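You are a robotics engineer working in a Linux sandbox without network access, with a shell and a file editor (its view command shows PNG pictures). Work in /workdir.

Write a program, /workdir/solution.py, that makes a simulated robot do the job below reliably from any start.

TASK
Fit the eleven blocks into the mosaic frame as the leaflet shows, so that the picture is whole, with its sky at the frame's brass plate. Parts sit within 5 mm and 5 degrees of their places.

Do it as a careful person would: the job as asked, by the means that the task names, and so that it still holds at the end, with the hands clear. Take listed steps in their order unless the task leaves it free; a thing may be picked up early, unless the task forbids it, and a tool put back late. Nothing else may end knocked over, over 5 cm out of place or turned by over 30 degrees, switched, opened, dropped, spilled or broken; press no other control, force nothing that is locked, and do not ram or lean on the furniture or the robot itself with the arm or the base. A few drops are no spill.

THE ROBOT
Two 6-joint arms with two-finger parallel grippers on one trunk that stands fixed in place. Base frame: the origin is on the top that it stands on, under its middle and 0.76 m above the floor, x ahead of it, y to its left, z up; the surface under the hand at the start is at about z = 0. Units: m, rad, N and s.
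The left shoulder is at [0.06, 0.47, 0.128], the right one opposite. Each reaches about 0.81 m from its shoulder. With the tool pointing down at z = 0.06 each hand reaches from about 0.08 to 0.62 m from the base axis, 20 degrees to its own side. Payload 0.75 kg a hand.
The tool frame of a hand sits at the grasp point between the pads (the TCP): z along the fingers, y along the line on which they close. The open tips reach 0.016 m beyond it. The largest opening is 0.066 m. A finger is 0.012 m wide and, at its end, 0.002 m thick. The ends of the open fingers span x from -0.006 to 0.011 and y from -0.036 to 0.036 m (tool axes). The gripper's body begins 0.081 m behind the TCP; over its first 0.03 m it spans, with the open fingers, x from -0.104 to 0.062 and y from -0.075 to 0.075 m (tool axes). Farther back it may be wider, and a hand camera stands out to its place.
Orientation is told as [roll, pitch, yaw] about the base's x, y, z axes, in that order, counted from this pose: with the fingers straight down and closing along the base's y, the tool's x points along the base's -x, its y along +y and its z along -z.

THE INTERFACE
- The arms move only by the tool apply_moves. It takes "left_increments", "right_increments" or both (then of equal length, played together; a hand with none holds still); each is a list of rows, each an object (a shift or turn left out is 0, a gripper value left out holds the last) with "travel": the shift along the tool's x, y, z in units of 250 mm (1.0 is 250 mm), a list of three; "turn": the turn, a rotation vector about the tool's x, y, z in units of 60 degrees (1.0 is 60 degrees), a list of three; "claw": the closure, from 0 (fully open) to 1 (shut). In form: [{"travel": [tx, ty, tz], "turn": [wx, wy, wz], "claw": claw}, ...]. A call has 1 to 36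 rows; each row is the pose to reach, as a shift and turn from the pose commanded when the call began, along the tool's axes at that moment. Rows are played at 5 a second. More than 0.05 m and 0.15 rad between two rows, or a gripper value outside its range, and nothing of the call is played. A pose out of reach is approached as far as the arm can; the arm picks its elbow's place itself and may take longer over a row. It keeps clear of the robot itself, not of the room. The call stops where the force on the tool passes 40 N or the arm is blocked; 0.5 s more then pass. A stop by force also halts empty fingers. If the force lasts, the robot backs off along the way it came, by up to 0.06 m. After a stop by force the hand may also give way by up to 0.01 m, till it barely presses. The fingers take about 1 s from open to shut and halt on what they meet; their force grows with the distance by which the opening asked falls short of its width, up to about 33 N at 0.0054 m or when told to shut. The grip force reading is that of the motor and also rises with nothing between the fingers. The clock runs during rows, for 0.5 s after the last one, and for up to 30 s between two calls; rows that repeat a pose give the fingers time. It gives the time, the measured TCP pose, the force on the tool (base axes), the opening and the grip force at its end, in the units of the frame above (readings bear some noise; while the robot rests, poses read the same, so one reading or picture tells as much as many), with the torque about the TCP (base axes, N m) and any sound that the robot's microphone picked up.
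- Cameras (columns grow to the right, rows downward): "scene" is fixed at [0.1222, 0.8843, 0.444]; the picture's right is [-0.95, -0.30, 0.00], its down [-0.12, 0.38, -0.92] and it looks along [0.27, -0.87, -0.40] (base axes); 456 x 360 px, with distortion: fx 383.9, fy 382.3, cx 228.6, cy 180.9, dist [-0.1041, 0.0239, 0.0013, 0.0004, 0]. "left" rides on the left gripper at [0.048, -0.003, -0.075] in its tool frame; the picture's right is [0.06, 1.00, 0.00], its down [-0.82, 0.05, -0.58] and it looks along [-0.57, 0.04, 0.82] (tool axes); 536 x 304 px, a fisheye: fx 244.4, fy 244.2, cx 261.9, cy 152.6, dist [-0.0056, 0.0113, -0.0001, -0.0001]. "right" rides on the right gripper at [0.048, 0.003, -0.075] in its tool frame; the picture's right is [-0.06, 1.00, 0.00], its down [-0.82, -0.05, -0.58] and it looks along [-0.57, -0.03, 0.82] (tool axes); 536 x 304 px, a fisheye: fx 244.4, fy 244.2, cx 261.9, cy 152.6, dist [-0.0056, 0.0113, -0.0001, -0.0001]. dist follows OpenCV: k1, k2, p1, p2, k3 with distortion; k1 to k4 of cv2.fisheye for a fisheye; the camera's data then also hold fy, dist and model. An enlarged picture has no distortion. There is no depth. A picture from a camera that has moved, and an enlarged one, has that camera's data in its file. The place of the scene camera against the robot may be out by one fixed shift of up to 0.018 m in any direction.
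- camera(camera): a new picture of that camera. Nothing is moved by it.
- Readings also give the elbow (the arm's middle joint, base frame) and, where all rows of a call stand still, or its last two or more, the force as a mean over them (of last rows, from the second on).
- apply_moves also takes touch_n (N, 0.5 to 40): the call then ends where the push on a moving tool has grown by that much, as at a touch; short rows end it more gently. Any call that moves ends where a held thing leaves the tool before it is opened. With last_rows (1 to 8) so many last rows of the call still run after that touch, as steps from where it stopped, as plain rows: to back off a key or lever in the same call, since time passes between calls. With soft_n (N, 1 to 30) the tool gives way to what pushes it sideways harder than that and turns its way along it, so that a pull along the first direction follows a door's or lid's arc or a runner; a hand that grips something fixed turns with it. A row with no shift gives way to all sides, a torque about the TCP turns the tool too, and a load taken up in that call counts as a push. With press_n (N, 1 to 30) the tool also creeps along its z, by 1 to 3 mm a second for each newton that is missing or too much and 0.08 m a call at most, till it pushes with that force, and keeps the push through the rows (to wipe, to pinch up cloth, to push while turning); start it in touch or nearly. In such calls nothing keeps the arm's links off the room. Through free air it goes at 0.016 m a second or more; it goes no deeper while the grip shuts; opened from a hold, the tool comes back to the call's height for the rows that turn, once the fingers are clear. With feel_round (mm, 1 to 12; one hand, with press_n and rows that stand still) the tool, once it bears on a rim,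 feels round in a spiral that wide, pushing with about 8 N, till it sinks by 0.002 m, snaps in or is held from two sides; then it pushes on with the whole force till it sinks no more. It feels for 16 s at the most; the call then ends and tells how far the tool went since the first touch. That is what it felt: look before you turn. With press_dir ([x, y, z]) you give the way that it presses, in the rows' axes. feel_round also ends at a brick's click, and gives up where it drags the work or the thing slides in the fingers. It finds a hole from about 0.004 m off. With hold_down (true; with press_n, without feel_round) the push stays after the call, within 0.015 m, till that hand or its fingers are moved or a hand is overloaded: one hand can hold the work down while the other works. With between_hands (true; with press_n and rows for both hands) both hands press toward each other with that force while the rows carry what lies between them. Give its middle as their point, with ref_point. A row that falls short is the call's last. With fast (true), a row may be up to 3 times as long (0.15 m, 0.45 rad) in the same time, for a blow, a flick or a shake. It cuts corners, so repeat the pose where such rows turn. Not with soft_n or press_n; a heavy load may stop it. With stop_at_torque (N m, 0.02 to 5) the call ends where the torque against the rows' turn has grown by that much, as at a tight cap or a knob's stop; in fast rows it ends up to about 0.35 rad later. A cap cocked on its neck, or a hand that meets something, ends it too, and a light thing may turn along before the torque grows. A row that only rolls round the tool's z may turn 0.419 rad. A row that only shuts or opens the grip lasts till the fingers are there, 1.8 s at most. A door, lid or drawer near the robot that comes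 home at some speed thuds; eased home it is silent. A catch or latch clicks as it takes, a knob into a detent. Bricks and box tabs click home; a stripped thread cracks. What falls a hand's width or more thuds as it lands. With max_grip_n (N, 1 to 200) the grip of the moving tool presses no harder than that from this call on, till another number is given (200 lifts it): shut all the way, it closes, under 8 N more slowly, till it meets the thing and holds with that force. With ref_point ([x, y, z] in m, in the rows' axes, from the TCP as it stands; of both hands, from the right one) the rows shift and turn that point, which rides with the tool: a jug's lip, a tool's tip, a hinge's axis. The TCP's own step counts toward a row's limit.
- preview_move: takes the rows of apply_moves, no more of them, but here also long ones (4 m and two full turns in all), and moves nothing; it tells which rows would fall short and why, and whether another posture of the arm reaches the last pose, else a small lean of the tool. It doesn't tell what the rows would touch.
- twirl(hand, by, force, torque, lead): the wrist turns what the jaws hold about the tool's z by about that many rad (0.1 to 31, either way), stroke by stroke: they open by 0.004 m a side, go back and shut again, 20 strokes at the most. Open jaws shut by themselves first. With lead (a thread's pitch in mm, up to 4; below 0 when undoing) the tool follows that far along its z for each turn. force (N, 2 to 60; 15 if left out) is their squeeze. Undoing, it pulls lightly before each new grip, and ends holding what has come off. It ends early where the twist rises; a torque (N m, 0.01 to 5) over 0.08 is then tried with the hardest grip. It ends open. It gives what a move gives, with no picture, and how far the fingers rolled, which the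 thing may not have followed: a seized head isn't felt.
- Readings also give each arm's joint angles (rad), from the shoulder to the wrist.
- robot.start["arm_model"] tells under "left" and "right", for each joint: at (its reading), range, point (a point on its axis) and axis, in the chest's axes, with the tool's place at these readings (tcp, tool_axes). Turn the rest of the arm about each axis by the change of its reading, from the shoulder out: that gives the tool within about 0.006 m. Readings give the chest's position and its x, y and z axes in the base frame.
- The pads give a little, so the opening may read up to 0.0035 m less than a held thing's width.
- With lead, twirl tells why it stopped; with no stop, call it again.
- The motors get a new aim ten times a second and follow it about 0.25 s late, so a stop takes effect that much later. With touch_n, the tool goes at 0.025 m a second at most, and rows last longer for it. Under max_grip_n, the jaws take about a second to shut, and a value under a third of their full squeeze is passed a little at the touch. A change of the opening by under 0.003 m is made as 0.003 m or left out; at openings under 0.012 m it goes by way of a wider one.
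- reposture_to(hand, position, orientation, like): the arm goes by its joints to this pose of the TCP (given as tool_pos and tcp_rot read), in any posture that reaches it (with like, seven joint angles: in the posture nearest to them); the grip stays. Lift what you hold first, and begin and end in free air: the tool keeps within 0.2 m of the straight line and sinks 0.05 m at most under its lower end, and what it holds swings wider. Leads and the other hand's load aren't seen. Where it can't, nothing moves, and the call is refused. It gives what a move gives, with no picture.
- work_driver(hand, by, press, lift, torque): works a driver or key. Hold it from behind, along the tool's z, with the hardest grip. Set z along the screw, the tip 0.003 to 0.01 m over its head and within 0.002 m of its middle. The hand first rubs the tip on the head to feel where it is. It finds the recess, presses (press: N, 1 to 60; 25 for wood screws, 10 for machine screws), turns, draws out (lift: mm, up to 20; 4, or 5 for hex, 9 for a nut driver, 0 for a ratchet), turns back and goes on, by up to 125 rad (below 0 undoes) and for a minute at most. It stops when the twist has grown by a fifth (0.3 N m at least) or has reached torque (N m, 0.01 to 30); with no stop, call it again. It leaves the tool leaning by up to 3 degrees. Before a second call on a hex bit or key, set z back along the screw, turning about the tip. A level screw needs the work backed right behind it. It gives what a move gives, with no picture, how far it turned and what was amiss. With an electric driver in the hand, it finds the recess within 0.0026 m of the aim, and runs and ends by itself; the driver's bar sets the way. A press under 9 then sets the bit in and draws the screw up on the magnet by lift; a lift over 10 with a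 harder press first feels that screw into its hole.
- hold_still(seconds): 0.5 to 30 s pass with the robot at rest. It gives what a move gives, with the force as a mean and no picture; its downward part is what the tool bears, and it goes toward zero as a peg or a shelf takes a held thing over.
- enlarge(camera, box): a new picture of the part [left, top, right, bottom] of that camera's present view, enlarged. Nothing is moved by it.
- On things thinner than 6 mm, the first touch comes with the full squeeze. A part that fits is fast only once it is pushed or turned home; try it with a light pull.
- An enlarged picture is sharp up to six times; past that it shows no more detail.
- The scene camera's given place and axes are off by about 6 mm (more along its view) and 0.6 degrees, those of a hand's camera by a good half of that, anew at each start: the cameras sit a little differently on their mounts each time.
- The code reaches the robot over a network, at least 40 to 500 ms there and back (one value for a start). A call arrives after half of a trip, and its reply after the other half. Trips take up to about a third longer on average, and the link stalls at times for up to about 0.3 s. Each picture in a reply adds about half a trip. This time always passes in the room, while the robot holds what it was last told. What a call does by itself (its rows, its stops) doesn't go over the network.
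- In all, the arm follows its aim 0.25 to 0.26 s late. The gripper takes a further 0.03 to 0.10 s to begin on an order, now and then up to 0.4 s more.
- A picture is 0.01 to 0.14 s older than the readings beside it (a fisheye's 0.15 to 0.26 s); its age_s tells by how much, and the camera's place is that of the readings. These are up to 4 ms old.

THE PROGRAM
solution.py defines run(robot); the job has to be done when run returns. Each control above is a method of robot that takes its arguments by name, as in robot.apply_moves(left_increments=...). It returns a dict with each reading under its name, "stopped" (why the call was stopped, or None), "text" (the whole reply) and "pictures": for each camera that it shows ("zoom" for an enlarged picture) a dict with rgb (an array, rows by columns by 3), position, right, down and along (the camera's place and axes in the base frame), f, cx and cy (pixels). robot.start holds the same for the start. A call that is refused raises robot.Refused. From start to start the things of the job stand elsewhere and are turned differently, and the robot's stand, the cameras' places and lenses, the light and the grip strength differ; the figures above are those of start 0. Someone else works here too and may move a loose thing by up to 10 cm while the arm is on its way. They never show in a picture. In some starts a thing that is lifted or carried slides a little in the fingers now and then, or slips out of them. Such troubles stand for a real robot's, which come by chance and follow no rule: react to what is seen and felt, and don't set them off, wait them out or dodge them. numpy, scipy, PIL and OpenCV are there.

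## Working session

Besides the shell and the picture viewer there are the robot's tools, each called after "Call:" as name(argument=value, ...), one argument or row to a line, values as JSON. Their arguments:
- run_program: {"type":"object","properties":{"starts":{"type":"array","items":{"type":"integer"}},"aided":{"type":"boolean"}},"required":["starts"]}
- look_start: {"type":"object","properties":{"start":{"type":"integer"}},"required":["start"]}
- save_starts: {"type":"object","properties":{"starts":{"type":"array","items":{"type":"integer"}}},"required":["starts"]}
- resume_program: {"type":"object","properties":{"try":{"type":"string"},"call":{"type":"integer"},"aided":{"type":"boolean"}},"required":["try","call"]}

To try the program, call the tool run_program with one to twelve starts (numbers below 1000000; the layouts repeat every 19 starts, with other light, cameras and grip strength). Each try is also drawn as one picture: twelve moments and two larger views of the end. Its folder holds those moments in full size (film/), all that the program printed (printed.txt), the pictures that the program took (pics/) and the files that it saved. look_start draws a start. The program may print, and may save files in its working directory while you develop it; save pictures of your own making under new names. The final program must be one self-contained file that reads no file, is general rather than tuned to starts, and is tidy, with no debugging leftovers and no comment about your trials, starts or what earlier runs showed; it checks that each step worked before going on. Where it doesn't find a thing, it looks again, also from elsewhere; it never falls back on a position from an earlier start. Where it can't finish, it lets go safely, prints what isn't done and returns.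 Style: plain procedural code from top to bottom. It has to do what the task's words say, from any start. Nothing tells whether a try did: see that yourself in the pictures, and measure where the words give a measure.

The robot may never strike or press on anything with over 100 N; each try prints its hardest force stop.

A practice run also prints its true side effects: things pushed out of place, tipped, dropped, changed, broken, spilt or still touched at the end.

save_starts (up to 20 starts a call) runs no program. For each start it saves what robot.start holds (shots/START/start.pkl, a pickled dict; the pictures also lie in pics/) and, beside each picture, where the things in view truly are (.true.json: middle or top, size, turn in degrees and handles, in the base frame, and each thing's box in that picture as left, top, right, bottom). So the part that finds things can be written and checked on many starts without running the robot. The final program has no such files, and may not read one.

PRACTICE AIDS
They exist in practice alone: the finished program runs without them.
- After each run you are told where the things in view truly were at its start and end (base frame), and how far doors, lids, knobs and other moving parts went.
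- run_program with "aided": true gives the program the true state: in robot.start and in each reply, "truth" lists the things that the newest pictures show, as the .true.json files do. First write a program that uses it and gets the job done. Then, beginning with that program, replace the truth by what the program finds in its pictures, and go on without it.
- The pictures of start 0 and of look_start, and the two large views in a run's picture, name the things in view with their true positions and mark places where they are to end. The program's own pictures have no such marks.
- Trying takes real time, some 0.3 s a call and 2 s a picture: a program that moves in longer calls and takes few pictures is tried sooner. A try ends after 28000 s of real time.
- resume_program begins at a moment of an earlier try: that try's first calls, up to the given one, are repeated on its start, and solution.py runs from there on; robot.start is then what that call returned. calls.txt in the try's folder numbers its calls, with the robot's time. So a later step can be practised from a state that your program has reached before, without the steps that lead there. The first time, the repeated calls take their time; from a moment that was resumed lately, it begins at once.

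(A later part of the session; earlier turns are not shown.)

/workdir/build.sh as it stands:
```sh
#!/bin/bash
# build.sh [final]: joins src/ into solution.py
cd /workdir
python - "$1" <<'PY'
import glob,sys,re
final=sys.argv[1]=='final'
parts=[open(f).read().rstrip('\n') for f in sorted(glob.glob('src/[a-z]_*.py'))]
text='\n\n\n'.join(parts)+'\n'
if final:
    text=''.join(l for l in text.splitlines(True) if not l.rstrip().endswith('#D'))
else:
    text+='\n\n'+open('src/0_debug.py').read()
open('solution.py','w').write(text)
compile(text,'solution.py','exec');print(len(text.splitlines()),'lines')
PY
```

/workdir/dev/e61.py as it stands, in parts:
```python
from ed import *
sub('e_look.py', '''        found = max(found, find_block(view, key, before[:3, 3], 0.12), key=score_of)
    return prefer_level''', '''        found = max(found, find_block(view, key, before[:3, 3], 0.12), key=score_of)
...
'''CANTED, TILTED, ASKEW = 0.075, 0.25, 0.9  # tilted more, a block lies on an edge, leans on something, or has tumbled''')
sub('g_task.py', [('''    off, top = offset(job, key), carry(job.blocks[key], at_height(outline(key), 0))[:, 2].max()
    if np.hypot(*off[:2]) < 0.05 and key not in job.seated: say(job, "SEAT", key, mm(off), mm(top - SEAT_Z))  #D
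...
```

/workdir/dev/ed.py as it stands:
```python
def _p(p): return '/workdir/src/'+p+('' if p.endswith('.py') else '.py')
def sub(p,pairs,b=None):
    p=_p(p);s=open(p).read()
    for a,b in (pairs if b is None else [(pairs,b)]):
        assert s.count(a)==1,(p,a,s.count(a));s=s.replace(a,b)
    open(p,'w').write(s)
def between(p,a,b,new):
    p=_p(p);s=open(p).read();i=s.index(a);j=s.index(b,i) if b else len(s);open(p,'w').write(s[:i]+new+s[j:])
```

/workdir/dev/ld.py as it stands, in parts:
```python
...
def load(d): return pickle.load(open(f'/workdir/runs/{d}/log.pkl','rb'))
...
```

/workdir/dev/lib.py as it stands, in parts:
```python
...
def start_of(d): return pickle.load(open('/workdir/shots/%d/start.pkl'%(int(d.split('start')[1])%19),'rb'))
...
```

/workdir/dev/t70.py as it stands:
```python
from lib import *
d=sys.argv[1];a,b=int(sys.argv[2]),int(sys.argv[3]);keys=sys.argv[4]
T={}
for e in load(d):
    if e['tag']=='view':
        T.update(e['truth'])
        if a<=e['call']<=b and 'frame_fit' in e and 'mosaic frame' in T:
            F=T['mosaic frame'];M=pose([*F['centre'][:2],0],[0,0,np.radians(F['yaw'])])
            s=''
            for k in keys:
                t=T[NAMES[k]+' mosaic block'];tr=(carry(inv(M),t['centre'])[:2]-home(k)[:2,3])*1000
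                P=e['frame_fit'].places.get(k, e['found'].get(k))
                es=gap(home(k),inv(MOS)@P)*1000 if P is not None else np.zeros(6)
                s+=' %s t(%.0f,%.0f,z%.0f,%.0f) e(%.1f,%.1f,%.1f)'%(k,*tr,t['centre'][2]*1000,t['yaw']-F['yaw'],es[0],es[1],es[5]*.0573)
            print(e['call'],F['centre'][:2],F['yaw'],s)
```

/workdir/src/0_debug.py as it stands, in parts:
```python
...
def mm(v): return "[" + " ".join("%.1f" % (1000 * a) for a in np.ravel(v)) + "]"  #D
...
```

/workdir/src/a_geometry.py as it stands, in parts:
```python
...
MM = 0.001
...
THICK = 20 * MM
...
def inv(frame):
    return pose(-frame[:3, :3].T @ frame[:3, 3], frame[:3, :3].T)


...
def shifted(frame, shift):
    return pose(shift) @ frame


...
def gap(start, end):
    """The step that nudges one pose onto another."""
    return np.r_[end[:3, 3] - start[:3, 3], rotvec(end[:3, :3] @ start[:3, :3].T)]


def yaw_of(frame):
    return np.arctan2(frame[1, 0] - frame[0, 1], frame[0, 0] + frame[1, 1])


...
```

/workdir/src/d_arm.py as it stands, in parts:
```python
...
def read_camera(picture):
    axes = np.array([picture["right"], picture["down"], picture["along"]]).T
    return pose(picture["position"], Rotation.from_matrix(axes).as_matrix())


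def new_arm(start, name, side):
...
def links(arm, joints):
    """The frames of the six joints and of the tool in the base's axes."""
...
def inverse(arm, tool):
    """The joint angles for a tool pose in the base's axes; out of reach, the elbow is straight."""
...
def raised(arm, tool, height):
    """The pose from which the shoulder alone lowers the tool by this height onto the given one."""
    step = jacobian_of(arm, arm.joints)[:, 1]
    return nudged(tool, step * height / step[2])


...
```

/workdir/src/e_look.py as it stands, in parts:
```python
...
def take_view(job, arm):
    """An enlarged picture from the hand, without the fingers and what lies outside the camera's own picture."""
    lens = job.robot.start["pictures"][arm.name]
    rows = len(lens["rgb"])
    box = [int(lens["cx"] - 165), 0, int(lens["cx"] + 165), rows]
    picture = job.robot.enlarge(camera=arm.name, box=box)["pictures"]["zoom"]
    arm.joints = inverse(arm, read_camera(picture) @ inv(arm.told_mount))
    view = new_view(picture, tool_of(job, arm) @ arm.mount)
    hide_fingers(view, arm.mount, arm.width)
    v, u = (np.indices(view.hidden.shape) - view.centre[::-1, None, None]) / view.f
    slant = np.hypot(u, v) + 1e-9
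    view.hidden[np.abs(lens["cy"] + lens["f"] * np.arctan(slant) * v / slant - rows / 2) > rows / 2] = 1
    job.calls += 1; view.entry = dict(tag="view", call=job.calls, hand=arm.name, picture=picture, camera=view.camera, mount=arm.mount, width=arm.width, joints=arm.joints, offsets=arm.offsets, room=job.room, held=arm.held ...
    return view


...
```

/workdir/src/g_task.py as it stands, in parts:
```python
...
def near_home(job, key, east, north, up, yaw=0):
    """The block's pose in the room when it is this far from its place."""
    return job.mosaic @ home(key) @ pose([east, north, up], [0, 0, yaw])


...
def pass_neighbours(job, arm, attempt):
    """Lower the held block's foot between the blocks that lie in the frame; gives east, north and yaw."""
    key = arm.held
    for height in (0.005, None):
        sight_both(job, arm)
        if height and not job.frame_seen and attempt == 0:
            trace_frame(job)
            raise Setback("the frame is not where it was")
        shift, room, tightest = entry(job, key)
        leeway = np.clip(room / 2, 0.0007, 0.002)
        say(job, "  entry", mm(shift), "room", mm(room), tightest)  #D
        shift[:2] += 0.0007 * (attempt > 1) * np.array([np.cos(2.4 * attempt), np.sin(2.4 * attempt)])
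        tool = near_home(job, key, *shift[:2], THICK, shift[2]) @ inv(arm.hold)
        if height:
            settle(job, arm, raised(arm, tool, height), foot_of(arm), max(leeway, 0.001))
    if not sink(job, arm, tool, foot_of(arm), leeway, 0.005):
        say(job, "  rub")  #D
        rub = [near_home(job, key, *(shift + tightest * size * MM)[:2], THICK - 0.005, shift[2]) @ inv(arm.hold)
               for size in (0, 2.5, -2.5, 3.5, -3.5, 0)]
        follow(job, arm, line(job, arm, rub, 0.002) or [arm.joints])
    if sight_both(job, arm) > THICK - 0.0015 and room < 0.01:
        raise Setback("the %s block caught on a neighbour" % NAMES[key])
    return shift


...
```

```bash
cd /workdir; head -64 runs/052_start479/say.txt | cut -c1-150; cd dev; python3 t70.py 052_start479 0 200 TmN | cut -c1-200
```

```text
1 567s    load N 0.82 width 0.0262 slid [0.0 -0.0 -0.0 -1.3 -0.2 -0.3] off [0.8 0.2 0.8] yaw -0.3 tilt 0.4/1
1 567s    frame 0.71 0.95 0.08 [0.6 0.6 0.2 2.8 3.1 3.2] moved [-0.8 -0.8 -0.5 3.2 -3.7 -1.1]
1 567s    NOW [1.6 0.2 24.3 8.2 -1.3 11.5] off [0.1 -0.6 0.3] yaw -0.3 tilt 0.5/1
1 567s       inch [-2.3 -0.3 0.6 -6.9 3.3 -1.9] step [0.0 0.0 0.0 -9.2 4.2 3.3] [0.0 0.0 0.0 0.0 0.0 0.0]
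2 568s       inch [1.3 -0.5 0.2 -10.3 -4.2 -3.3] step [0.0 0.0 -0.0 3.5 -4.8 2.7] [0.0 0.0 0.0 -0.0 0.0 2.0]
3 569s       inch [-1.2 0.5 1.1 -4.3 6.8 5.6] step [0.0 -2.2 0.0 -3.5 5.1 -4.7] [0.0 0.0 0.0 0.0 -0.0 0.0]
4 570s       inch [0.3 0.1 -2.5 -2.6 3.3 -1.4] step [0.0 4.8 -0.0 0.0 -2.1 2.3] [0.0 -0.0 0.0 -0.0 0.0 -0.0]
5 571s       inch [-0.2 1.6 0.3 2.3 4.4 -1.4] step [0.0 -0.0 -0.0 2.9 6.4 0.0] [0.0 0.0 0.0 0.0 -0.0 0.0]
7 572s    load N 0.81 width 0.0262 slid [-0.0 0.0 -0.0 0.1 0.0 -0.4] off [-0.1 -0.6 -0.1] yaw -0.4 tilt 0.6/1
7 572s    frame 0.69 0.69 0.95 0.08 [0.6 0.6 0.3 2.8 3.4 3.5] moved [0.0 -0.1 0.1 1.4 -2.0 -1.0]
7 572s    NOW [0.7 0.1 21.0 11.5 3.9 9.4] off [0.0 -0.8 -0.0] yaw -0.5 tilt 0.7/1
7 572s       inch [-2.6 -0.5 -0.0 -5.4 10.5 0.5] step [0.0 -0.0 -0.0 -11.1 3.9 1.7] [0.0 0.0 0.0 0.0 2.0 0.0]
8 573s       inch [1.4 0.6 1.2 -1.0 -0.2 1.6] step [0.0 -2.4 -0.0 6.9 0.0 -2.7] [0.0 0.0 0.0 -0.0 0.0 0.0]
9 574s       inch [-0.4 1.3 -4.4 6.1 13.3 3.5] step [0.0 8.8 -0.0 1.2 2.2 -3.2] [0.0 -0.0 0.0 0.0 0.0 -0.0]
11 575s    load N 0.79 width 0.0262 slid [-0.0 -0.0 0.0 1.2 -1.9 -0.8] off [0.6 -0.7 -0.2] yaw 0.4 tilt 1.1/1
11 575s    frame 0.69 0.68 0.96 0.08 [0.6 0.6 0.3 2.8 3.2 3.4] moved [-0.2 0.2 0.1 -1.1 -0.4 -0.1]
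11 575s    NOW [-0.7 -1.5 14.9 6.5 17.0 6.2] off [0.5 -0.5 -0.1] yaw 0.4 tilt 1.0/1
13 577s    load N 0.82 width 0.0262 slid [0.0 0.0 -0.0 -1.1 2.0 0.7] off [-0.0 -0.3 0.0] yaw 0.2 tilt 1.3/2
13 577s    frame 0.70 0.69 0.95 0.08 [0.6 0.6 0.3 2.9 3.4 3.5] moved [-0.1 -0.1 -0.2 0.4 0.4 0.7]
13 577s    NOW [0.2 -0.1 26.8 5.4 22.7 5.0] off [-0.2 -0.4 -0.2] yaw 0.3 tilt 1.3/2
13 577s       inch [-2.4 -1.9 -1.9 -30.9 0.3 11.2] step [0.0 2.9 -0.0 -13.0 -4.0 -9.6] [0.0 0.0 0.0 0.0 0.0 0.0]
14 578s       inch [1.0 1.3 4.3 -28.1 -10.4 -3.7] step [0.0 -8.5 -0.0 6.3 4.9 2.7] [0.0 0.0 0.0 -0.0 -0.0 -0.0]
15 579s       inch [-0.6 0.8 1.4 -27.1 -2.4 3.3] step [0.0 -2.8 0.0 0.0 4.3 -3.9] [0.0 -0.0 0.0 0.0 2.0 0.0]
16 580s       inch [-0.2 0.2 -2.6 -26.5 -2.1 -3.7] step [0.0 4.3 0.0 0.0 0.0 3.8] [0.0 -0.0 0.0 0.0 0.0 -0.0]
17 581s       inch [0.1 -0.5 2.7 -33.3 -8.2 1.5] step [0.0 -5.8 0.0 0.0 0.0 -2.0] [0.0 0.0 0.0 0.0 0.0 0.0]
18 582s       inch [0.5 -0.7 2.4 -35.4 -8.2 -7.6] step [0.0 -5.1 0.0 -0.0 -2.0 7.2] [0.0 -2.0 0.0 0.0 0.0 -0.0]
20 583s    load N 0.83 width 0.0262 slid [0.0 0.0 -0.0 0.2 0.6 -0.1] off [0.3 0.2 0.2] yaw -0.1 tilt 1.8/2
20 583s    frame 0.68 0.68 0.92 0.07 [0.6 0.6 0.3 3.0 3.4 3.7] moved [0.1 -0.4 0.1 1.7 0.2 0.2]
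20 583s    NOW [0.8 -0.7 20.3 -2.7 33.6 15.7] off [0.4 -0.1 0.3] yaw -0.1 tilt 1.9/2
20 583s       inch [-2.2 -0.7 -0.0 -33.9 -3.9 0.6] step [0.0 -0.0 -0.0 -9.7 2.0 0.0] [0.0 -0.0 0.0 0.0 -0.0 0.0]
21 584s       inch [1.0 0.6 -2.5 -32.9 -12.2 0.4] step [0.0 4.5 0.0 5.1 -2.6 -1.3] [0.0 0.0 0.0 -0.0 0.0 0.0]
22 585s       inch [-0.5 1.0 0.1 -33.1 -6.2 0.2] step [0.0 0.0 0.0 0.0 4.6 0.0] [0.0 0.0 0.0 0.0 -0.0 -0.0]
23 586s       inch [-0.6 1.1 -4.4 -29.5 -3.2 0.3] step [0.0 8.4 0.0 0.0 0.0 -1.4] [0.0 0.0 0.0 0.0 0.0 0.0]
24 587s       inch [-0.1 1.0 -2.9 -29.1 -3.7 0.3] step [6.1 5.1 0.0 -12.2 0.0 6.5] [0.0 0.0 0.0 0.0 0.0 -0.0]
26 588s    load N 0.8 width 0.0262 slid [-0.0 -0.0 0.0 1.5 -2.2 -0.8] off [0.1 -0.8 -0.4] yaw -0.2 tilt 2.8/3
26 588s    frame 0.69 0.69 0.96 0.08 [0.6 0.5 0.3 2.8 3.2 3.6] moved [0.3 0.0 0.5 -1.4 -1.7 -1.3]
26 588s    NOW [-0.6 -0.7 14.1 -18.5 42.3 13.4] off [0.5 -0.8 0.1] yaw -0.2 tilt 2.6/3
28 590s    load N 0.82 width 0.0262 slid [0.0 0.0 -0.0 0.8 -0.2 0.6] off [0.7 -0.5 -0.0] yaw -0.5 tilt 2.9/3
28 590s    frame 0.71 0.94 0.06 [0.6 0.6 0.3 3.1 3.5 3.7] moved [-0.1 -0.2 -0.6 2.8 1.9 1.7]
28 590s    NOW [-0.9 0.3 27.4 -23.8 47.8 10.1] off [0.5 -0.6 -0.6] yaw -0.4 tilt 3.1/3
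28 590s       inch [-3.3 -2.8 -2.5 -55.8 -29.0 -0.9] step [0.0 3.6 0.0 -18.6 -6.0 0.0] [0.0 0.0 0.0 0.0 0.0 0.0]
29 591s       inch [0.6 1.5 2.7 -48.8 -49.2 -1.0] step [0.0 -5.8 0.0 6.3 4.3 -1.6] [0.0 0.0 0.0 -0.0 -0.0 0.0]
30 592s       inch [-0.9 0.3 -3.6 -51.2 -40.7 1.0] step [0.0 6.0 0.0 -2.5 0.0 -1.5] [0.0 -0.0 0.0 0.0 0.0 -2.0]
32 593s    load N 0.82 width 0.0262 slid [0.0 0.0 -0.0 -0.2 1.8 0.1] off [-0.2 -0.2 -0.4] yaw 0.0 tilt 4.1/4
32 593s    frame 0.71 0.94 0.07 [0.6 0.6 0.3 2.9 3.2 3.6] moved [0.3 0.2 0.1 0.3 1.0 0.5]
32 593s    NOW [0.4 -1.3 20.7 -40.2 59.3 18.1] off [0.1 0.0 -0.4] yaw 0.0 tilt 4.1/4
32 593s       inch [-2.0 -1.0 -0.0 -60.3 -42.9 -9.1] step [0.0 0.0 -0.0 -10.2 0.0 9.1] [0.0 0.0 0.0 -2.0 0.0 -0.0]
33 594s       inch [0.9 2.3 -0.4 -52.0 -51.8 0.9] step [0.0 0.0 -0.0 9.0 5.3 -3.2] [0.0 0.0 0.0 -0.0 0.0 0.0]
34 595s       inch [-1.2 -0.9 -0.6 -64.1 -45.0 -0.1] step [0.0 -0.0 -0.0 -6.7 -1.8 0.0] [0.0 0.0 0.0 0.0 0.0 -0.0]
35 596s       inch [-1.6 0.6 -4.4 -54.7 -41.0 -0.2] step [0.0 -0.0 15.7 -4.1 -15.4 -1.9] [0.0 0.0 0.0 -2.0 -0.0 0.0]
36 597s       inch [-0.1 2.5 -2.9 -42.8 -45.3 -4.3] step [0.0 0.0 11.2 5.8 -6.5 1.3] [0.0 0.0 0.0 -0.0 -0.0 -0.0]
37 598s       inch [-1.1 1.7 -2.9 -45.6 -40.5 -3.4] step [0.0 0.0 10.9 -0.0 -7.0 1.2] [0.0 0.0 2.0 0.0 -2.0 2.0]
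39 599s    load N 0.81 width 0.0262 slid [-0.0 -0.0 0.0 -0.7 -0.4 -0.8] off [0.9 0.1 0.1] yaw -0.3 tilt 4.2/4
39 599s    frame 0.69 0.70 0.94 0.06 [0.6 0.6 0.3 3.0 3.3 3.9] moved [-0.1 -0.2 -0.0 1.3 -0.0 0.7]
39 599s    NOW [0.5 -1.7 15.1 -44.3 59.9 13.5] off [0.8 -0.1 0.1] yaw -0.2 tilt 4.3/4
41 601s    load N 0.86 width 0.0262 slid [0.0 0.0 -0.0 -0.2 2.2 0.6] off [0.6 -1.0 0.5] yaw -0.5 tilt 4.5/4
41 601s    frame 0.68 0.68 0.84 0.05 [0.7 0.6 0.3 3.1 4.5 4.2] moved [-0.0 0.6 -0.4 -1.9 2.3 -0.2]
41 601s    NOW [0.7 -0.9 28.1 -46.8 61.7 9.3] off [0.6 -0.4 0.1] yaw -0.5 tilt 4.4/4
41 601s       inch [0.9 -1.1 -3.2 -69.6 -52.0 0.9] step [0.0 0.0 10.4 0.0 -20.6 -1.8] [0.0 0.0 0.0 0.0 0.0 0.0]
42 602s       inch [1.4 1.4 -2.5 -59.5 -47.0 -0.5] step [0.0 0.0 9.0 8.6 -10.8 -1.8] [0.0 0.0 0.0 0.0 -0.0 -0.0]
43 603s       inch [-0.3 0.6 -2.4 -63.6 -38.0 -0.8] step [0.0 3.5 0.0 0.0 0.0 0.0] [0.0 0.0 0.0 0.0 -0.0 -0.0]
44 604s       inch [-0.6 0.5 -2.2 -65.9 -39.6 -0.5] step [0.0 3.6 0.0 0.0 0.0 -1.8] [0.0 0.0 0.0 0.0 0.0 0.0]
45 605s       inch [0.6 0.6 1.6 -72.8 -44.6 1.8] step [0.0 -3.6 -0.0 3.6 0.0 -3.6] [0.0 0.0 0.0 0.0 0.0 -2.0]
46 606s       inch [0.3 1.2 1.1 -73.0 -37.7 -4.4] step [0.0 -2.8 -0.0 3.7 3.9 3.4] [0.0 -2.0 0.0 0.0 0.0 -0.0]
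1 [0.351, 0.0] -90.0  T t(-1,-4,z31,0) e(-0.9,-2.6,-0.4) m t(0,0,z31,3) e(0.7,0.3,2.5) N t(1,0,z55,1) e(0.7,0.7,0.7)
7 [0.351, 0.0] -90.0  T t(-1,-4,z31,0) e(-0.9,-2.6,-0.4) m t(0,0,z31,3) e(0.9,0.2,2.5) N t(0,0,z52,1) e(0.7,-0.2,0.6)
11 [0.351, 0.0] -90.0  T t(-1,-3,z31,1) e(-0.5,-2.2,0.3) m t(0,0,z31,3) e(0.8,0.1,2.4) N t(-1,-2,z46,0) e(-0.1,-1.4,0.4)
13 [0.351, 0.0] -90.0  T t(-1,-2,z31,1) e(-0.5,-1.6,0.2) m t(0,0,z31,3) e(0.9,0.1,2.4) N t(0,0,z58,0) e(0.6,-0.1,0.2)
20 [0.351, 0.0] -90.0  T t(-1,-2,z31,1) e(-0.5,-1.6,0.2) m t(0,0,z31,3) e(0.9,0.1,2.4) N t(1,-1,z51,1) e(1.1,-0.7,0.9)
26 [0.351, 0.0] -90.0  T t(-1,-2,z31,1) e(-0.4,-1.6,0.4) m t(0,0,z31,3) e(1.0,0.2,2.4) N t(-1,-1,z45,1) e(0.2,-0.7,0.8)
28 [0.351, 0.0] -90.0  T t(-1,-2,z31,0) e(-0.7,-1.5,-0.2) m t(0,0,z31,3) e(0.9,0.2,2.5) N t(-1,0,z59,1) e(-0.1,0.9,0.5)
32 [0.351, 0.0] -90.0  T t(-1,-2,z31,0) e(-0.8,-1.5,-0.3) m t(0,0,z31,3) e(0.8,0.2,2.5) N t(1,-1,z52,1) e(1.8,-0.8,1.0)
39 [0.351, 0.0] -90.0  T t(-1,-2,z31,0) e(-0.7,-1.5,-0.2) m t(0,0,z31,2) e(1.0,0.5,2.4) N t(1,-2,z46,1) e(1.5,-0.7,0.7)
41 [0.351, 0.0] -90.0  T t(-1,-2,z31,0) e(-0.7,-1.6,-0.2) m t(0,0,z31,2) e(0.8,0.4,2.2) N t(1,-1,z59,1) e(2.6,0.1,0.5)
48 [0.351, 0.0] -90.0  T t(-1,-2,z31,0) e(-0.7,-1.6,-0.3) m t(0,0,z31,2) e(1.0,0.3,2.2) N t(1,1,z54,0) e(2.0,2.1,0.4)
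54 [0.351, 0.0] -90.0  T t(-0,-2,z32,0) e(-1.2,-1.7,0.2) m t(0,0,z31,2) e(1.1,0.2,2.1) N t(1,1,z50,1) e(3.0,2.2,0.5)
56 [0.351, 0.0] -90.0  T t(-1,-2,z31,0) e(-0.7,-1.7,-0.1) m t(0,0,z31,2) e(1.2,0.2,2.0) N t(0,2,z62,1) e(0.7,3.0,0.4)
60 [0.351, 0.0] -90.0  T t(-1,-2,z31,0) e(-0.7,-1.7,-0.1) m t(0,0,z31,2) e(1.1,0.3,1.9) N t(1,0,z52,0) e(1.7,0.6,0.4)
70 [0.351, 0.0] -90.0  T t(-0,-1,z31,1) e(-0.2,-0.4,0.6) m t(0,0,z31,2) e(1.1,0.1,2.1) N t(0,0,z45,1) e(1.7,1.5,0.8)
72 [0.351, 0.0] -90.0  T t(-0,-1,z31,1) e(-0.1,-0.3,0.7) m t(0,0,z31,2) e(1.0,0.2,2.1) N t(1,1,z59,1) e(2.4,1.4,0.7)
76 [0.351, 0.0] -90.0  T t(-0,-1,z31,1) e(-0.1,-0.3,0.6) m t(0,0,z31,2) e(1.1,0.3,2.2) N t(1,1,z53,1) e(2.8,2.0,0.7)
81 [0.351, 0.0] -90.0  T t(-0,-1,z31,1) e(-0.1,-0.1,0.7) m t(0,0,z31,2) e(1.3,0.3,2.2) N t(0,0,z46,1) e(1.9,0.8,0.9)
83 [0.351, 0.0] -90.0  T t(-0,-1,z31,1) e(-0.2,-0.3,0.4) m t(0,0,z31,2) e(1.1,0.3,2.3) N t(0,0,z58,1) e(1.4,1.4,0.8)
92 [0.351, 0.0] -90.0  T t(-0,-1,z31,1) e(-0.2,-0.4,0.4) m t(1,0,z31,2) e(1.1,0.4,1.9) N t(2,3,z55,1) e(3.8,4.0,0.6)
101 [0.351, 0.0] -90.0  T t(-0,-1,z31,1) e(-0.4,-0.4,0.7) m t(2,0,z31,1) e(1.7,0.5,1.1) N t(4,3,z51,1) e(5.3,2.6,0.7)
103 [0.351, 0.0] -90.0  T t(-0,-1,z31,1) e(-0.4,-0.5,0.6) m t(2,0,z31,1) e(1.7,0.4,1.0) N t(5,5,z66,1) e(5.6,4.7,0.7)
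109 [0.351, 0.0] -90.0  T t(-0,-1,z31,1) e(-0.4,-0.2,0.4) m t(2,0,z31,1) e(1.5,0.6,1.0) N t(1,1,z54,0) e(2.3,2.1,0.5)
115 [0.351, 0.0] -90.0  T t(-0,0,z31,1) e(-0.2,0.4,0.8) m t(2,0,z31,1) e(1.9,0.4,0.8) N t(2,1,z45,0) e(2.9,2.0,0.3)
117 [0.351, 0.0] -90.0  T t(-0,0,z31,1) e(-0.1,0.3,1.0) m t(2,0,z31,1) e(2.1,0.5,0.7) N t(3,5,z61,0) e(3.8,4.8,0.4)
125 [0.351, 0.0] -90.0  T t(-0,0,z31,1) e(0.0,0.5,1.1) m t(2,0,z31,1) e(2.1,0.3,0.7) N t(2,3,z54,0) e(3.2,3.4,0.1)
135 [0.351, 0.0] -90.0  T t(1,0,z32,1) e(-0.8,0.3,1.5) m t(2,0,z31,1) e(2.2,0.5,0.6) N t(3,3,z51,0) e(4.5,3.1,0.0)
137 [0.351, 0.0] -90.0  T t(-0,1,z31,1) e(0.2,0.4,1.1) m t(2,0,z31,1) e(2.1,0.4,0.7) N t(3,5,z63,0) e(4.1,4.4,-0.1)
140 [0.351, 0.0] -90.0  T t(-0,1,z31,1) e(0.3,0.7,1.2) m t(2,0,z31,1) e(2.1,0.6,0.7) N t(2,0,z53,0) e(2.8,1.0,0.1)
149 [0.351, 0.0] -90.0  T t(-0,0,z31,1) e(0.2,0.8,0.9) m t(2,0,z31,1) e(2.1,0.6,0.7) N t(1,1,z46,0) e(1.5,1.1,-0.2)
```

```bash
cd /workdir/dev; cat > t73.py <<'E'
from lib import *
for d in sys.argv[1:]:
    L=load(d);st=start_of(d);A={'left':new_arm(st,'left',1),'right':new_arm(st,'right',-1)};R={}
    for m,e in zip(L,L[1:]):
        if m['tag']=='move' and e['tag']=='view' and m['hand']==e['hand'] and e['held']:
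            a=A[e['hand']];t0,t1=links(a,m['joints'])[-1],links(a,e['joints'])[-1]
            R.setdefault((e['hand'],int(np.round(np.degrees(yaw_of(e['camera']))/90))%4*90),[]).append(np.r_[gap(t0,t1),e['joints']-m['joints']])
    for k,v in sorted(R.items()): print(d,k,len(v),'median',mm(np.median(v,0)[:6]),mm(np.median(v,0)[6:]),'sd',mm(np.std(v,0)[:3]))
E
python3 t73.py 051_start479 052_start479 050_start464 051_start480
```

```text
051_start479 ('left', 0) 5 median [0.8 1.4 -0.2 2.5 0.5 -0.2] [2.5 -1.2 3.2 1.0 1.0 2.4] sd [0.3 0.2 0.3]
051_start479 ('left', 90) 4 median [-0.3 -0.0 -0.3 0.1 0.9 -0.5] [0.0 0.4 0.2 -0.6 -0.1 0.9] sd [0.1 0.1 0.1]
051_start479 ('left', 180) 4 median [1.1 -1.1 0.1 -1.2 -2.1 0.1] [0.4 4.0 -7.0 1.6 1.3 -0.5] sd [0.1 0.2 0.1]
051_start479 ('left', 270) 84 median [2.3 0.3 -0.2 1.5 -2.4 -0.2] [3.0 4.0 -5.9 2.9 2.0 2.5] sd [0.2 0.1 0.2]
051_start479 ('right', 0) 14 median [-1.1 -0.7 -0.1 1.1 -0.4 0.4] [0.7 -6.6 12.5 0.8 -6.6 -1.0] sd [0.1 0.2 0.2]
051_start479 ('right', 90) 5 median [-0.0 0.1 -0.0 0.5 -0.5 -0.1] [0.4 0.1 0.4 0.0 -1.0 0.3] sd [0.2 0.3 0.1]
051_start479 ('right', 180) 4 median [-1.1 1.0 -0.3 0.5 -1.0 0.1] [4.0 -0.1 1.6 -0.3 -1.1 4.8] sd [0.5 0.2 0.2]
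051_start479 ('right', 270) 13 median [-2.0 0.3 -0.3 1.6 -1.1 0.4] [3.8 -3.9 6.7 -0.8 -3.8 5.0] sd [0.1 0.2 0.2]
052_start479 ('left', 270) 29 median [2.0 1.0 -0.0 1.1 -1.3 -0.5] [3.4 1.4 -2.3 2.0 1.3 3.7] sd [0.1 0.2 0.1]
050_start464 ('left', 0) 1 median [0.1 1.4 -0.1 -1.0 -1.8 0.8] [2.6 -4.1 5.2 1.0 -3.0 1.3] sd [0.0 0.0 0.0]
050_start464 ('left', 90) 4 median [-0.1 -0.0 -0.2 -0.8 0.1 0.6] [-0.1 -0.6 1.4 -0.5 -1.7 -0.5] sd [0.1 0.2 0.1]
050_start464 ('left', 270) 37 median [1.6 0.9 -0.4 -1.0 -2.7 0.4] [2.7 -2.2 5.3 1.9 -5.2 2.0] sd [0.2 0.2 0.2]
050_start464 ('right', 0) 5 median [0.2 -1.2 -0.4 -0.7 -2.3 -0.5] [-1.2 -2.4 5.5 -0.6 -3.7 -2.4] sd [0.2 0.2 0.0]
050_start464 ('right', 90) 5 median [0.3 0.4 -0.1 1.4 -1.3 0.5] [0.1 0.2 -0.2 -0.5 -1.8 -0.5] sd [0.2 0.3 0.2]
050_start464 ('right', 180) 7 median [-1.4 0.4 -0.1 -1.3 0.3 -0.1] [3.3 -2.0 2.5 -0.5 -0.3 3.3] sd [0.3 0.6 0.2]
050_start464 ('right', 270) 15 median [-1.4 -1.4 -0.4 -2.8 -2.3 0.3] [2.4 -5.3 9.4 -4.1 -2.9 4.0] sd [0.2 0.1 0.2]
051_start480 ('left', 0) 6 median [0.8 -0.5 0.1 1.5 -1.0 1.5] [0.2 3.1 -5.9 1.8 3.4 -1.9] sd [0.1 0.1 0.1]
051_start480 ('left', 90) 9 median [-0.0 -0.1 0.1 -0.1 0.4 1.3] [-0.3 0.1 -0.5 -0.1 0.6 -1.8] sd [0.1 0.2 0.1]
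051_start480 ('left', 180) 4 median [-0.7 -1.0 -0.0 -1.6 0.2 0.7] [-1.9 1.4 -2.0 -0.1 -0.7 -3.0] sd [0.1 0.1 0.2]
051_start480 ('left', 270) 9 median [0.3 -1.5 -0.0 -0.1 -2.4 1.7] [-2.2 3.2 -4.8 2.1 0.5 -4.2] sd [0.3 0.1 0.1]
051_start480 ('right', 0) 11 median [-0.7 1.4 -0.1 2.8 -1.2 -0.8] [2.3 0.3 -0.0 0.7 -3.3 2.4] sd [0.2 0.2 0.2]
051_start480 ('right', 90) 9 median [-0.1 0.1 -0.2 0.9 1.5 -1.2] [-0.2 0.3 0.0 1.7 -0.3 0.6] sd [0.3 0.1 0.1]
051_start480 ('right', 180) 3 median [1.3 1.3 0.3 -1.5 -2.6 -0.9] [1.8 4.3 -6.2 -2.7 1.2 4.3] sd [0.4 0.5 0.2]
051_start480 ('right', 270) 11 median [0.6 1.9 0.0 0.4 -2.9 -0.9] [2.3 4.4 -5.7 -2.2 -0.4 3.6] sd [0.6 0.3 0.2]
```

```bash
cd /workdir/dev; python3 - <<'E'
from ed import sub
sub('e_look.py','''    arm.joints = inverse(arm, read_camera(picture) @ inv(arm.told_mount))
''','')
sub('g_task.py','''        rub = [near_home(job, key, *(shift + tightest * size * MM)[:2], THICK - 0.005, shift[2]) @ inv(arm.hold)
               for size in (0, 2.5, -2.5, 3.5, -3.5, 0)]
''','''        rub = [shifted(raised(arm, tool, -0.005), job.mosaic[:3, :3] @ tightest * size * MM)
               for size in (0, 2.5, -2.5, 3.5, -3.5, 0)]
''')
E
cd ..; grep -n "told_mount\|read_camera" src/*.py | cut -c1-160; ./build.sh
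```

```text
src/d_arm.py:23:def read_camera(picture):
src/d_arm.py:32:    mount = inv(tool) @ read_camera(start["pictures"][name])
src/d_arm.py:34:                          hand=hand, told_mount=mount, mount=mount, offsets=np.zeros(6), fix=np.zeros(6),
src/e_look.py:100:        best = max(best, find_mount(view, arm.told_mount, arm.width), key=score_of)
src/e_look.py:105:    say(job, "mount", arm.name, round(best[1], 2), mm(gap(arm.told_mount, best[0])))  #D
2229 lines
```

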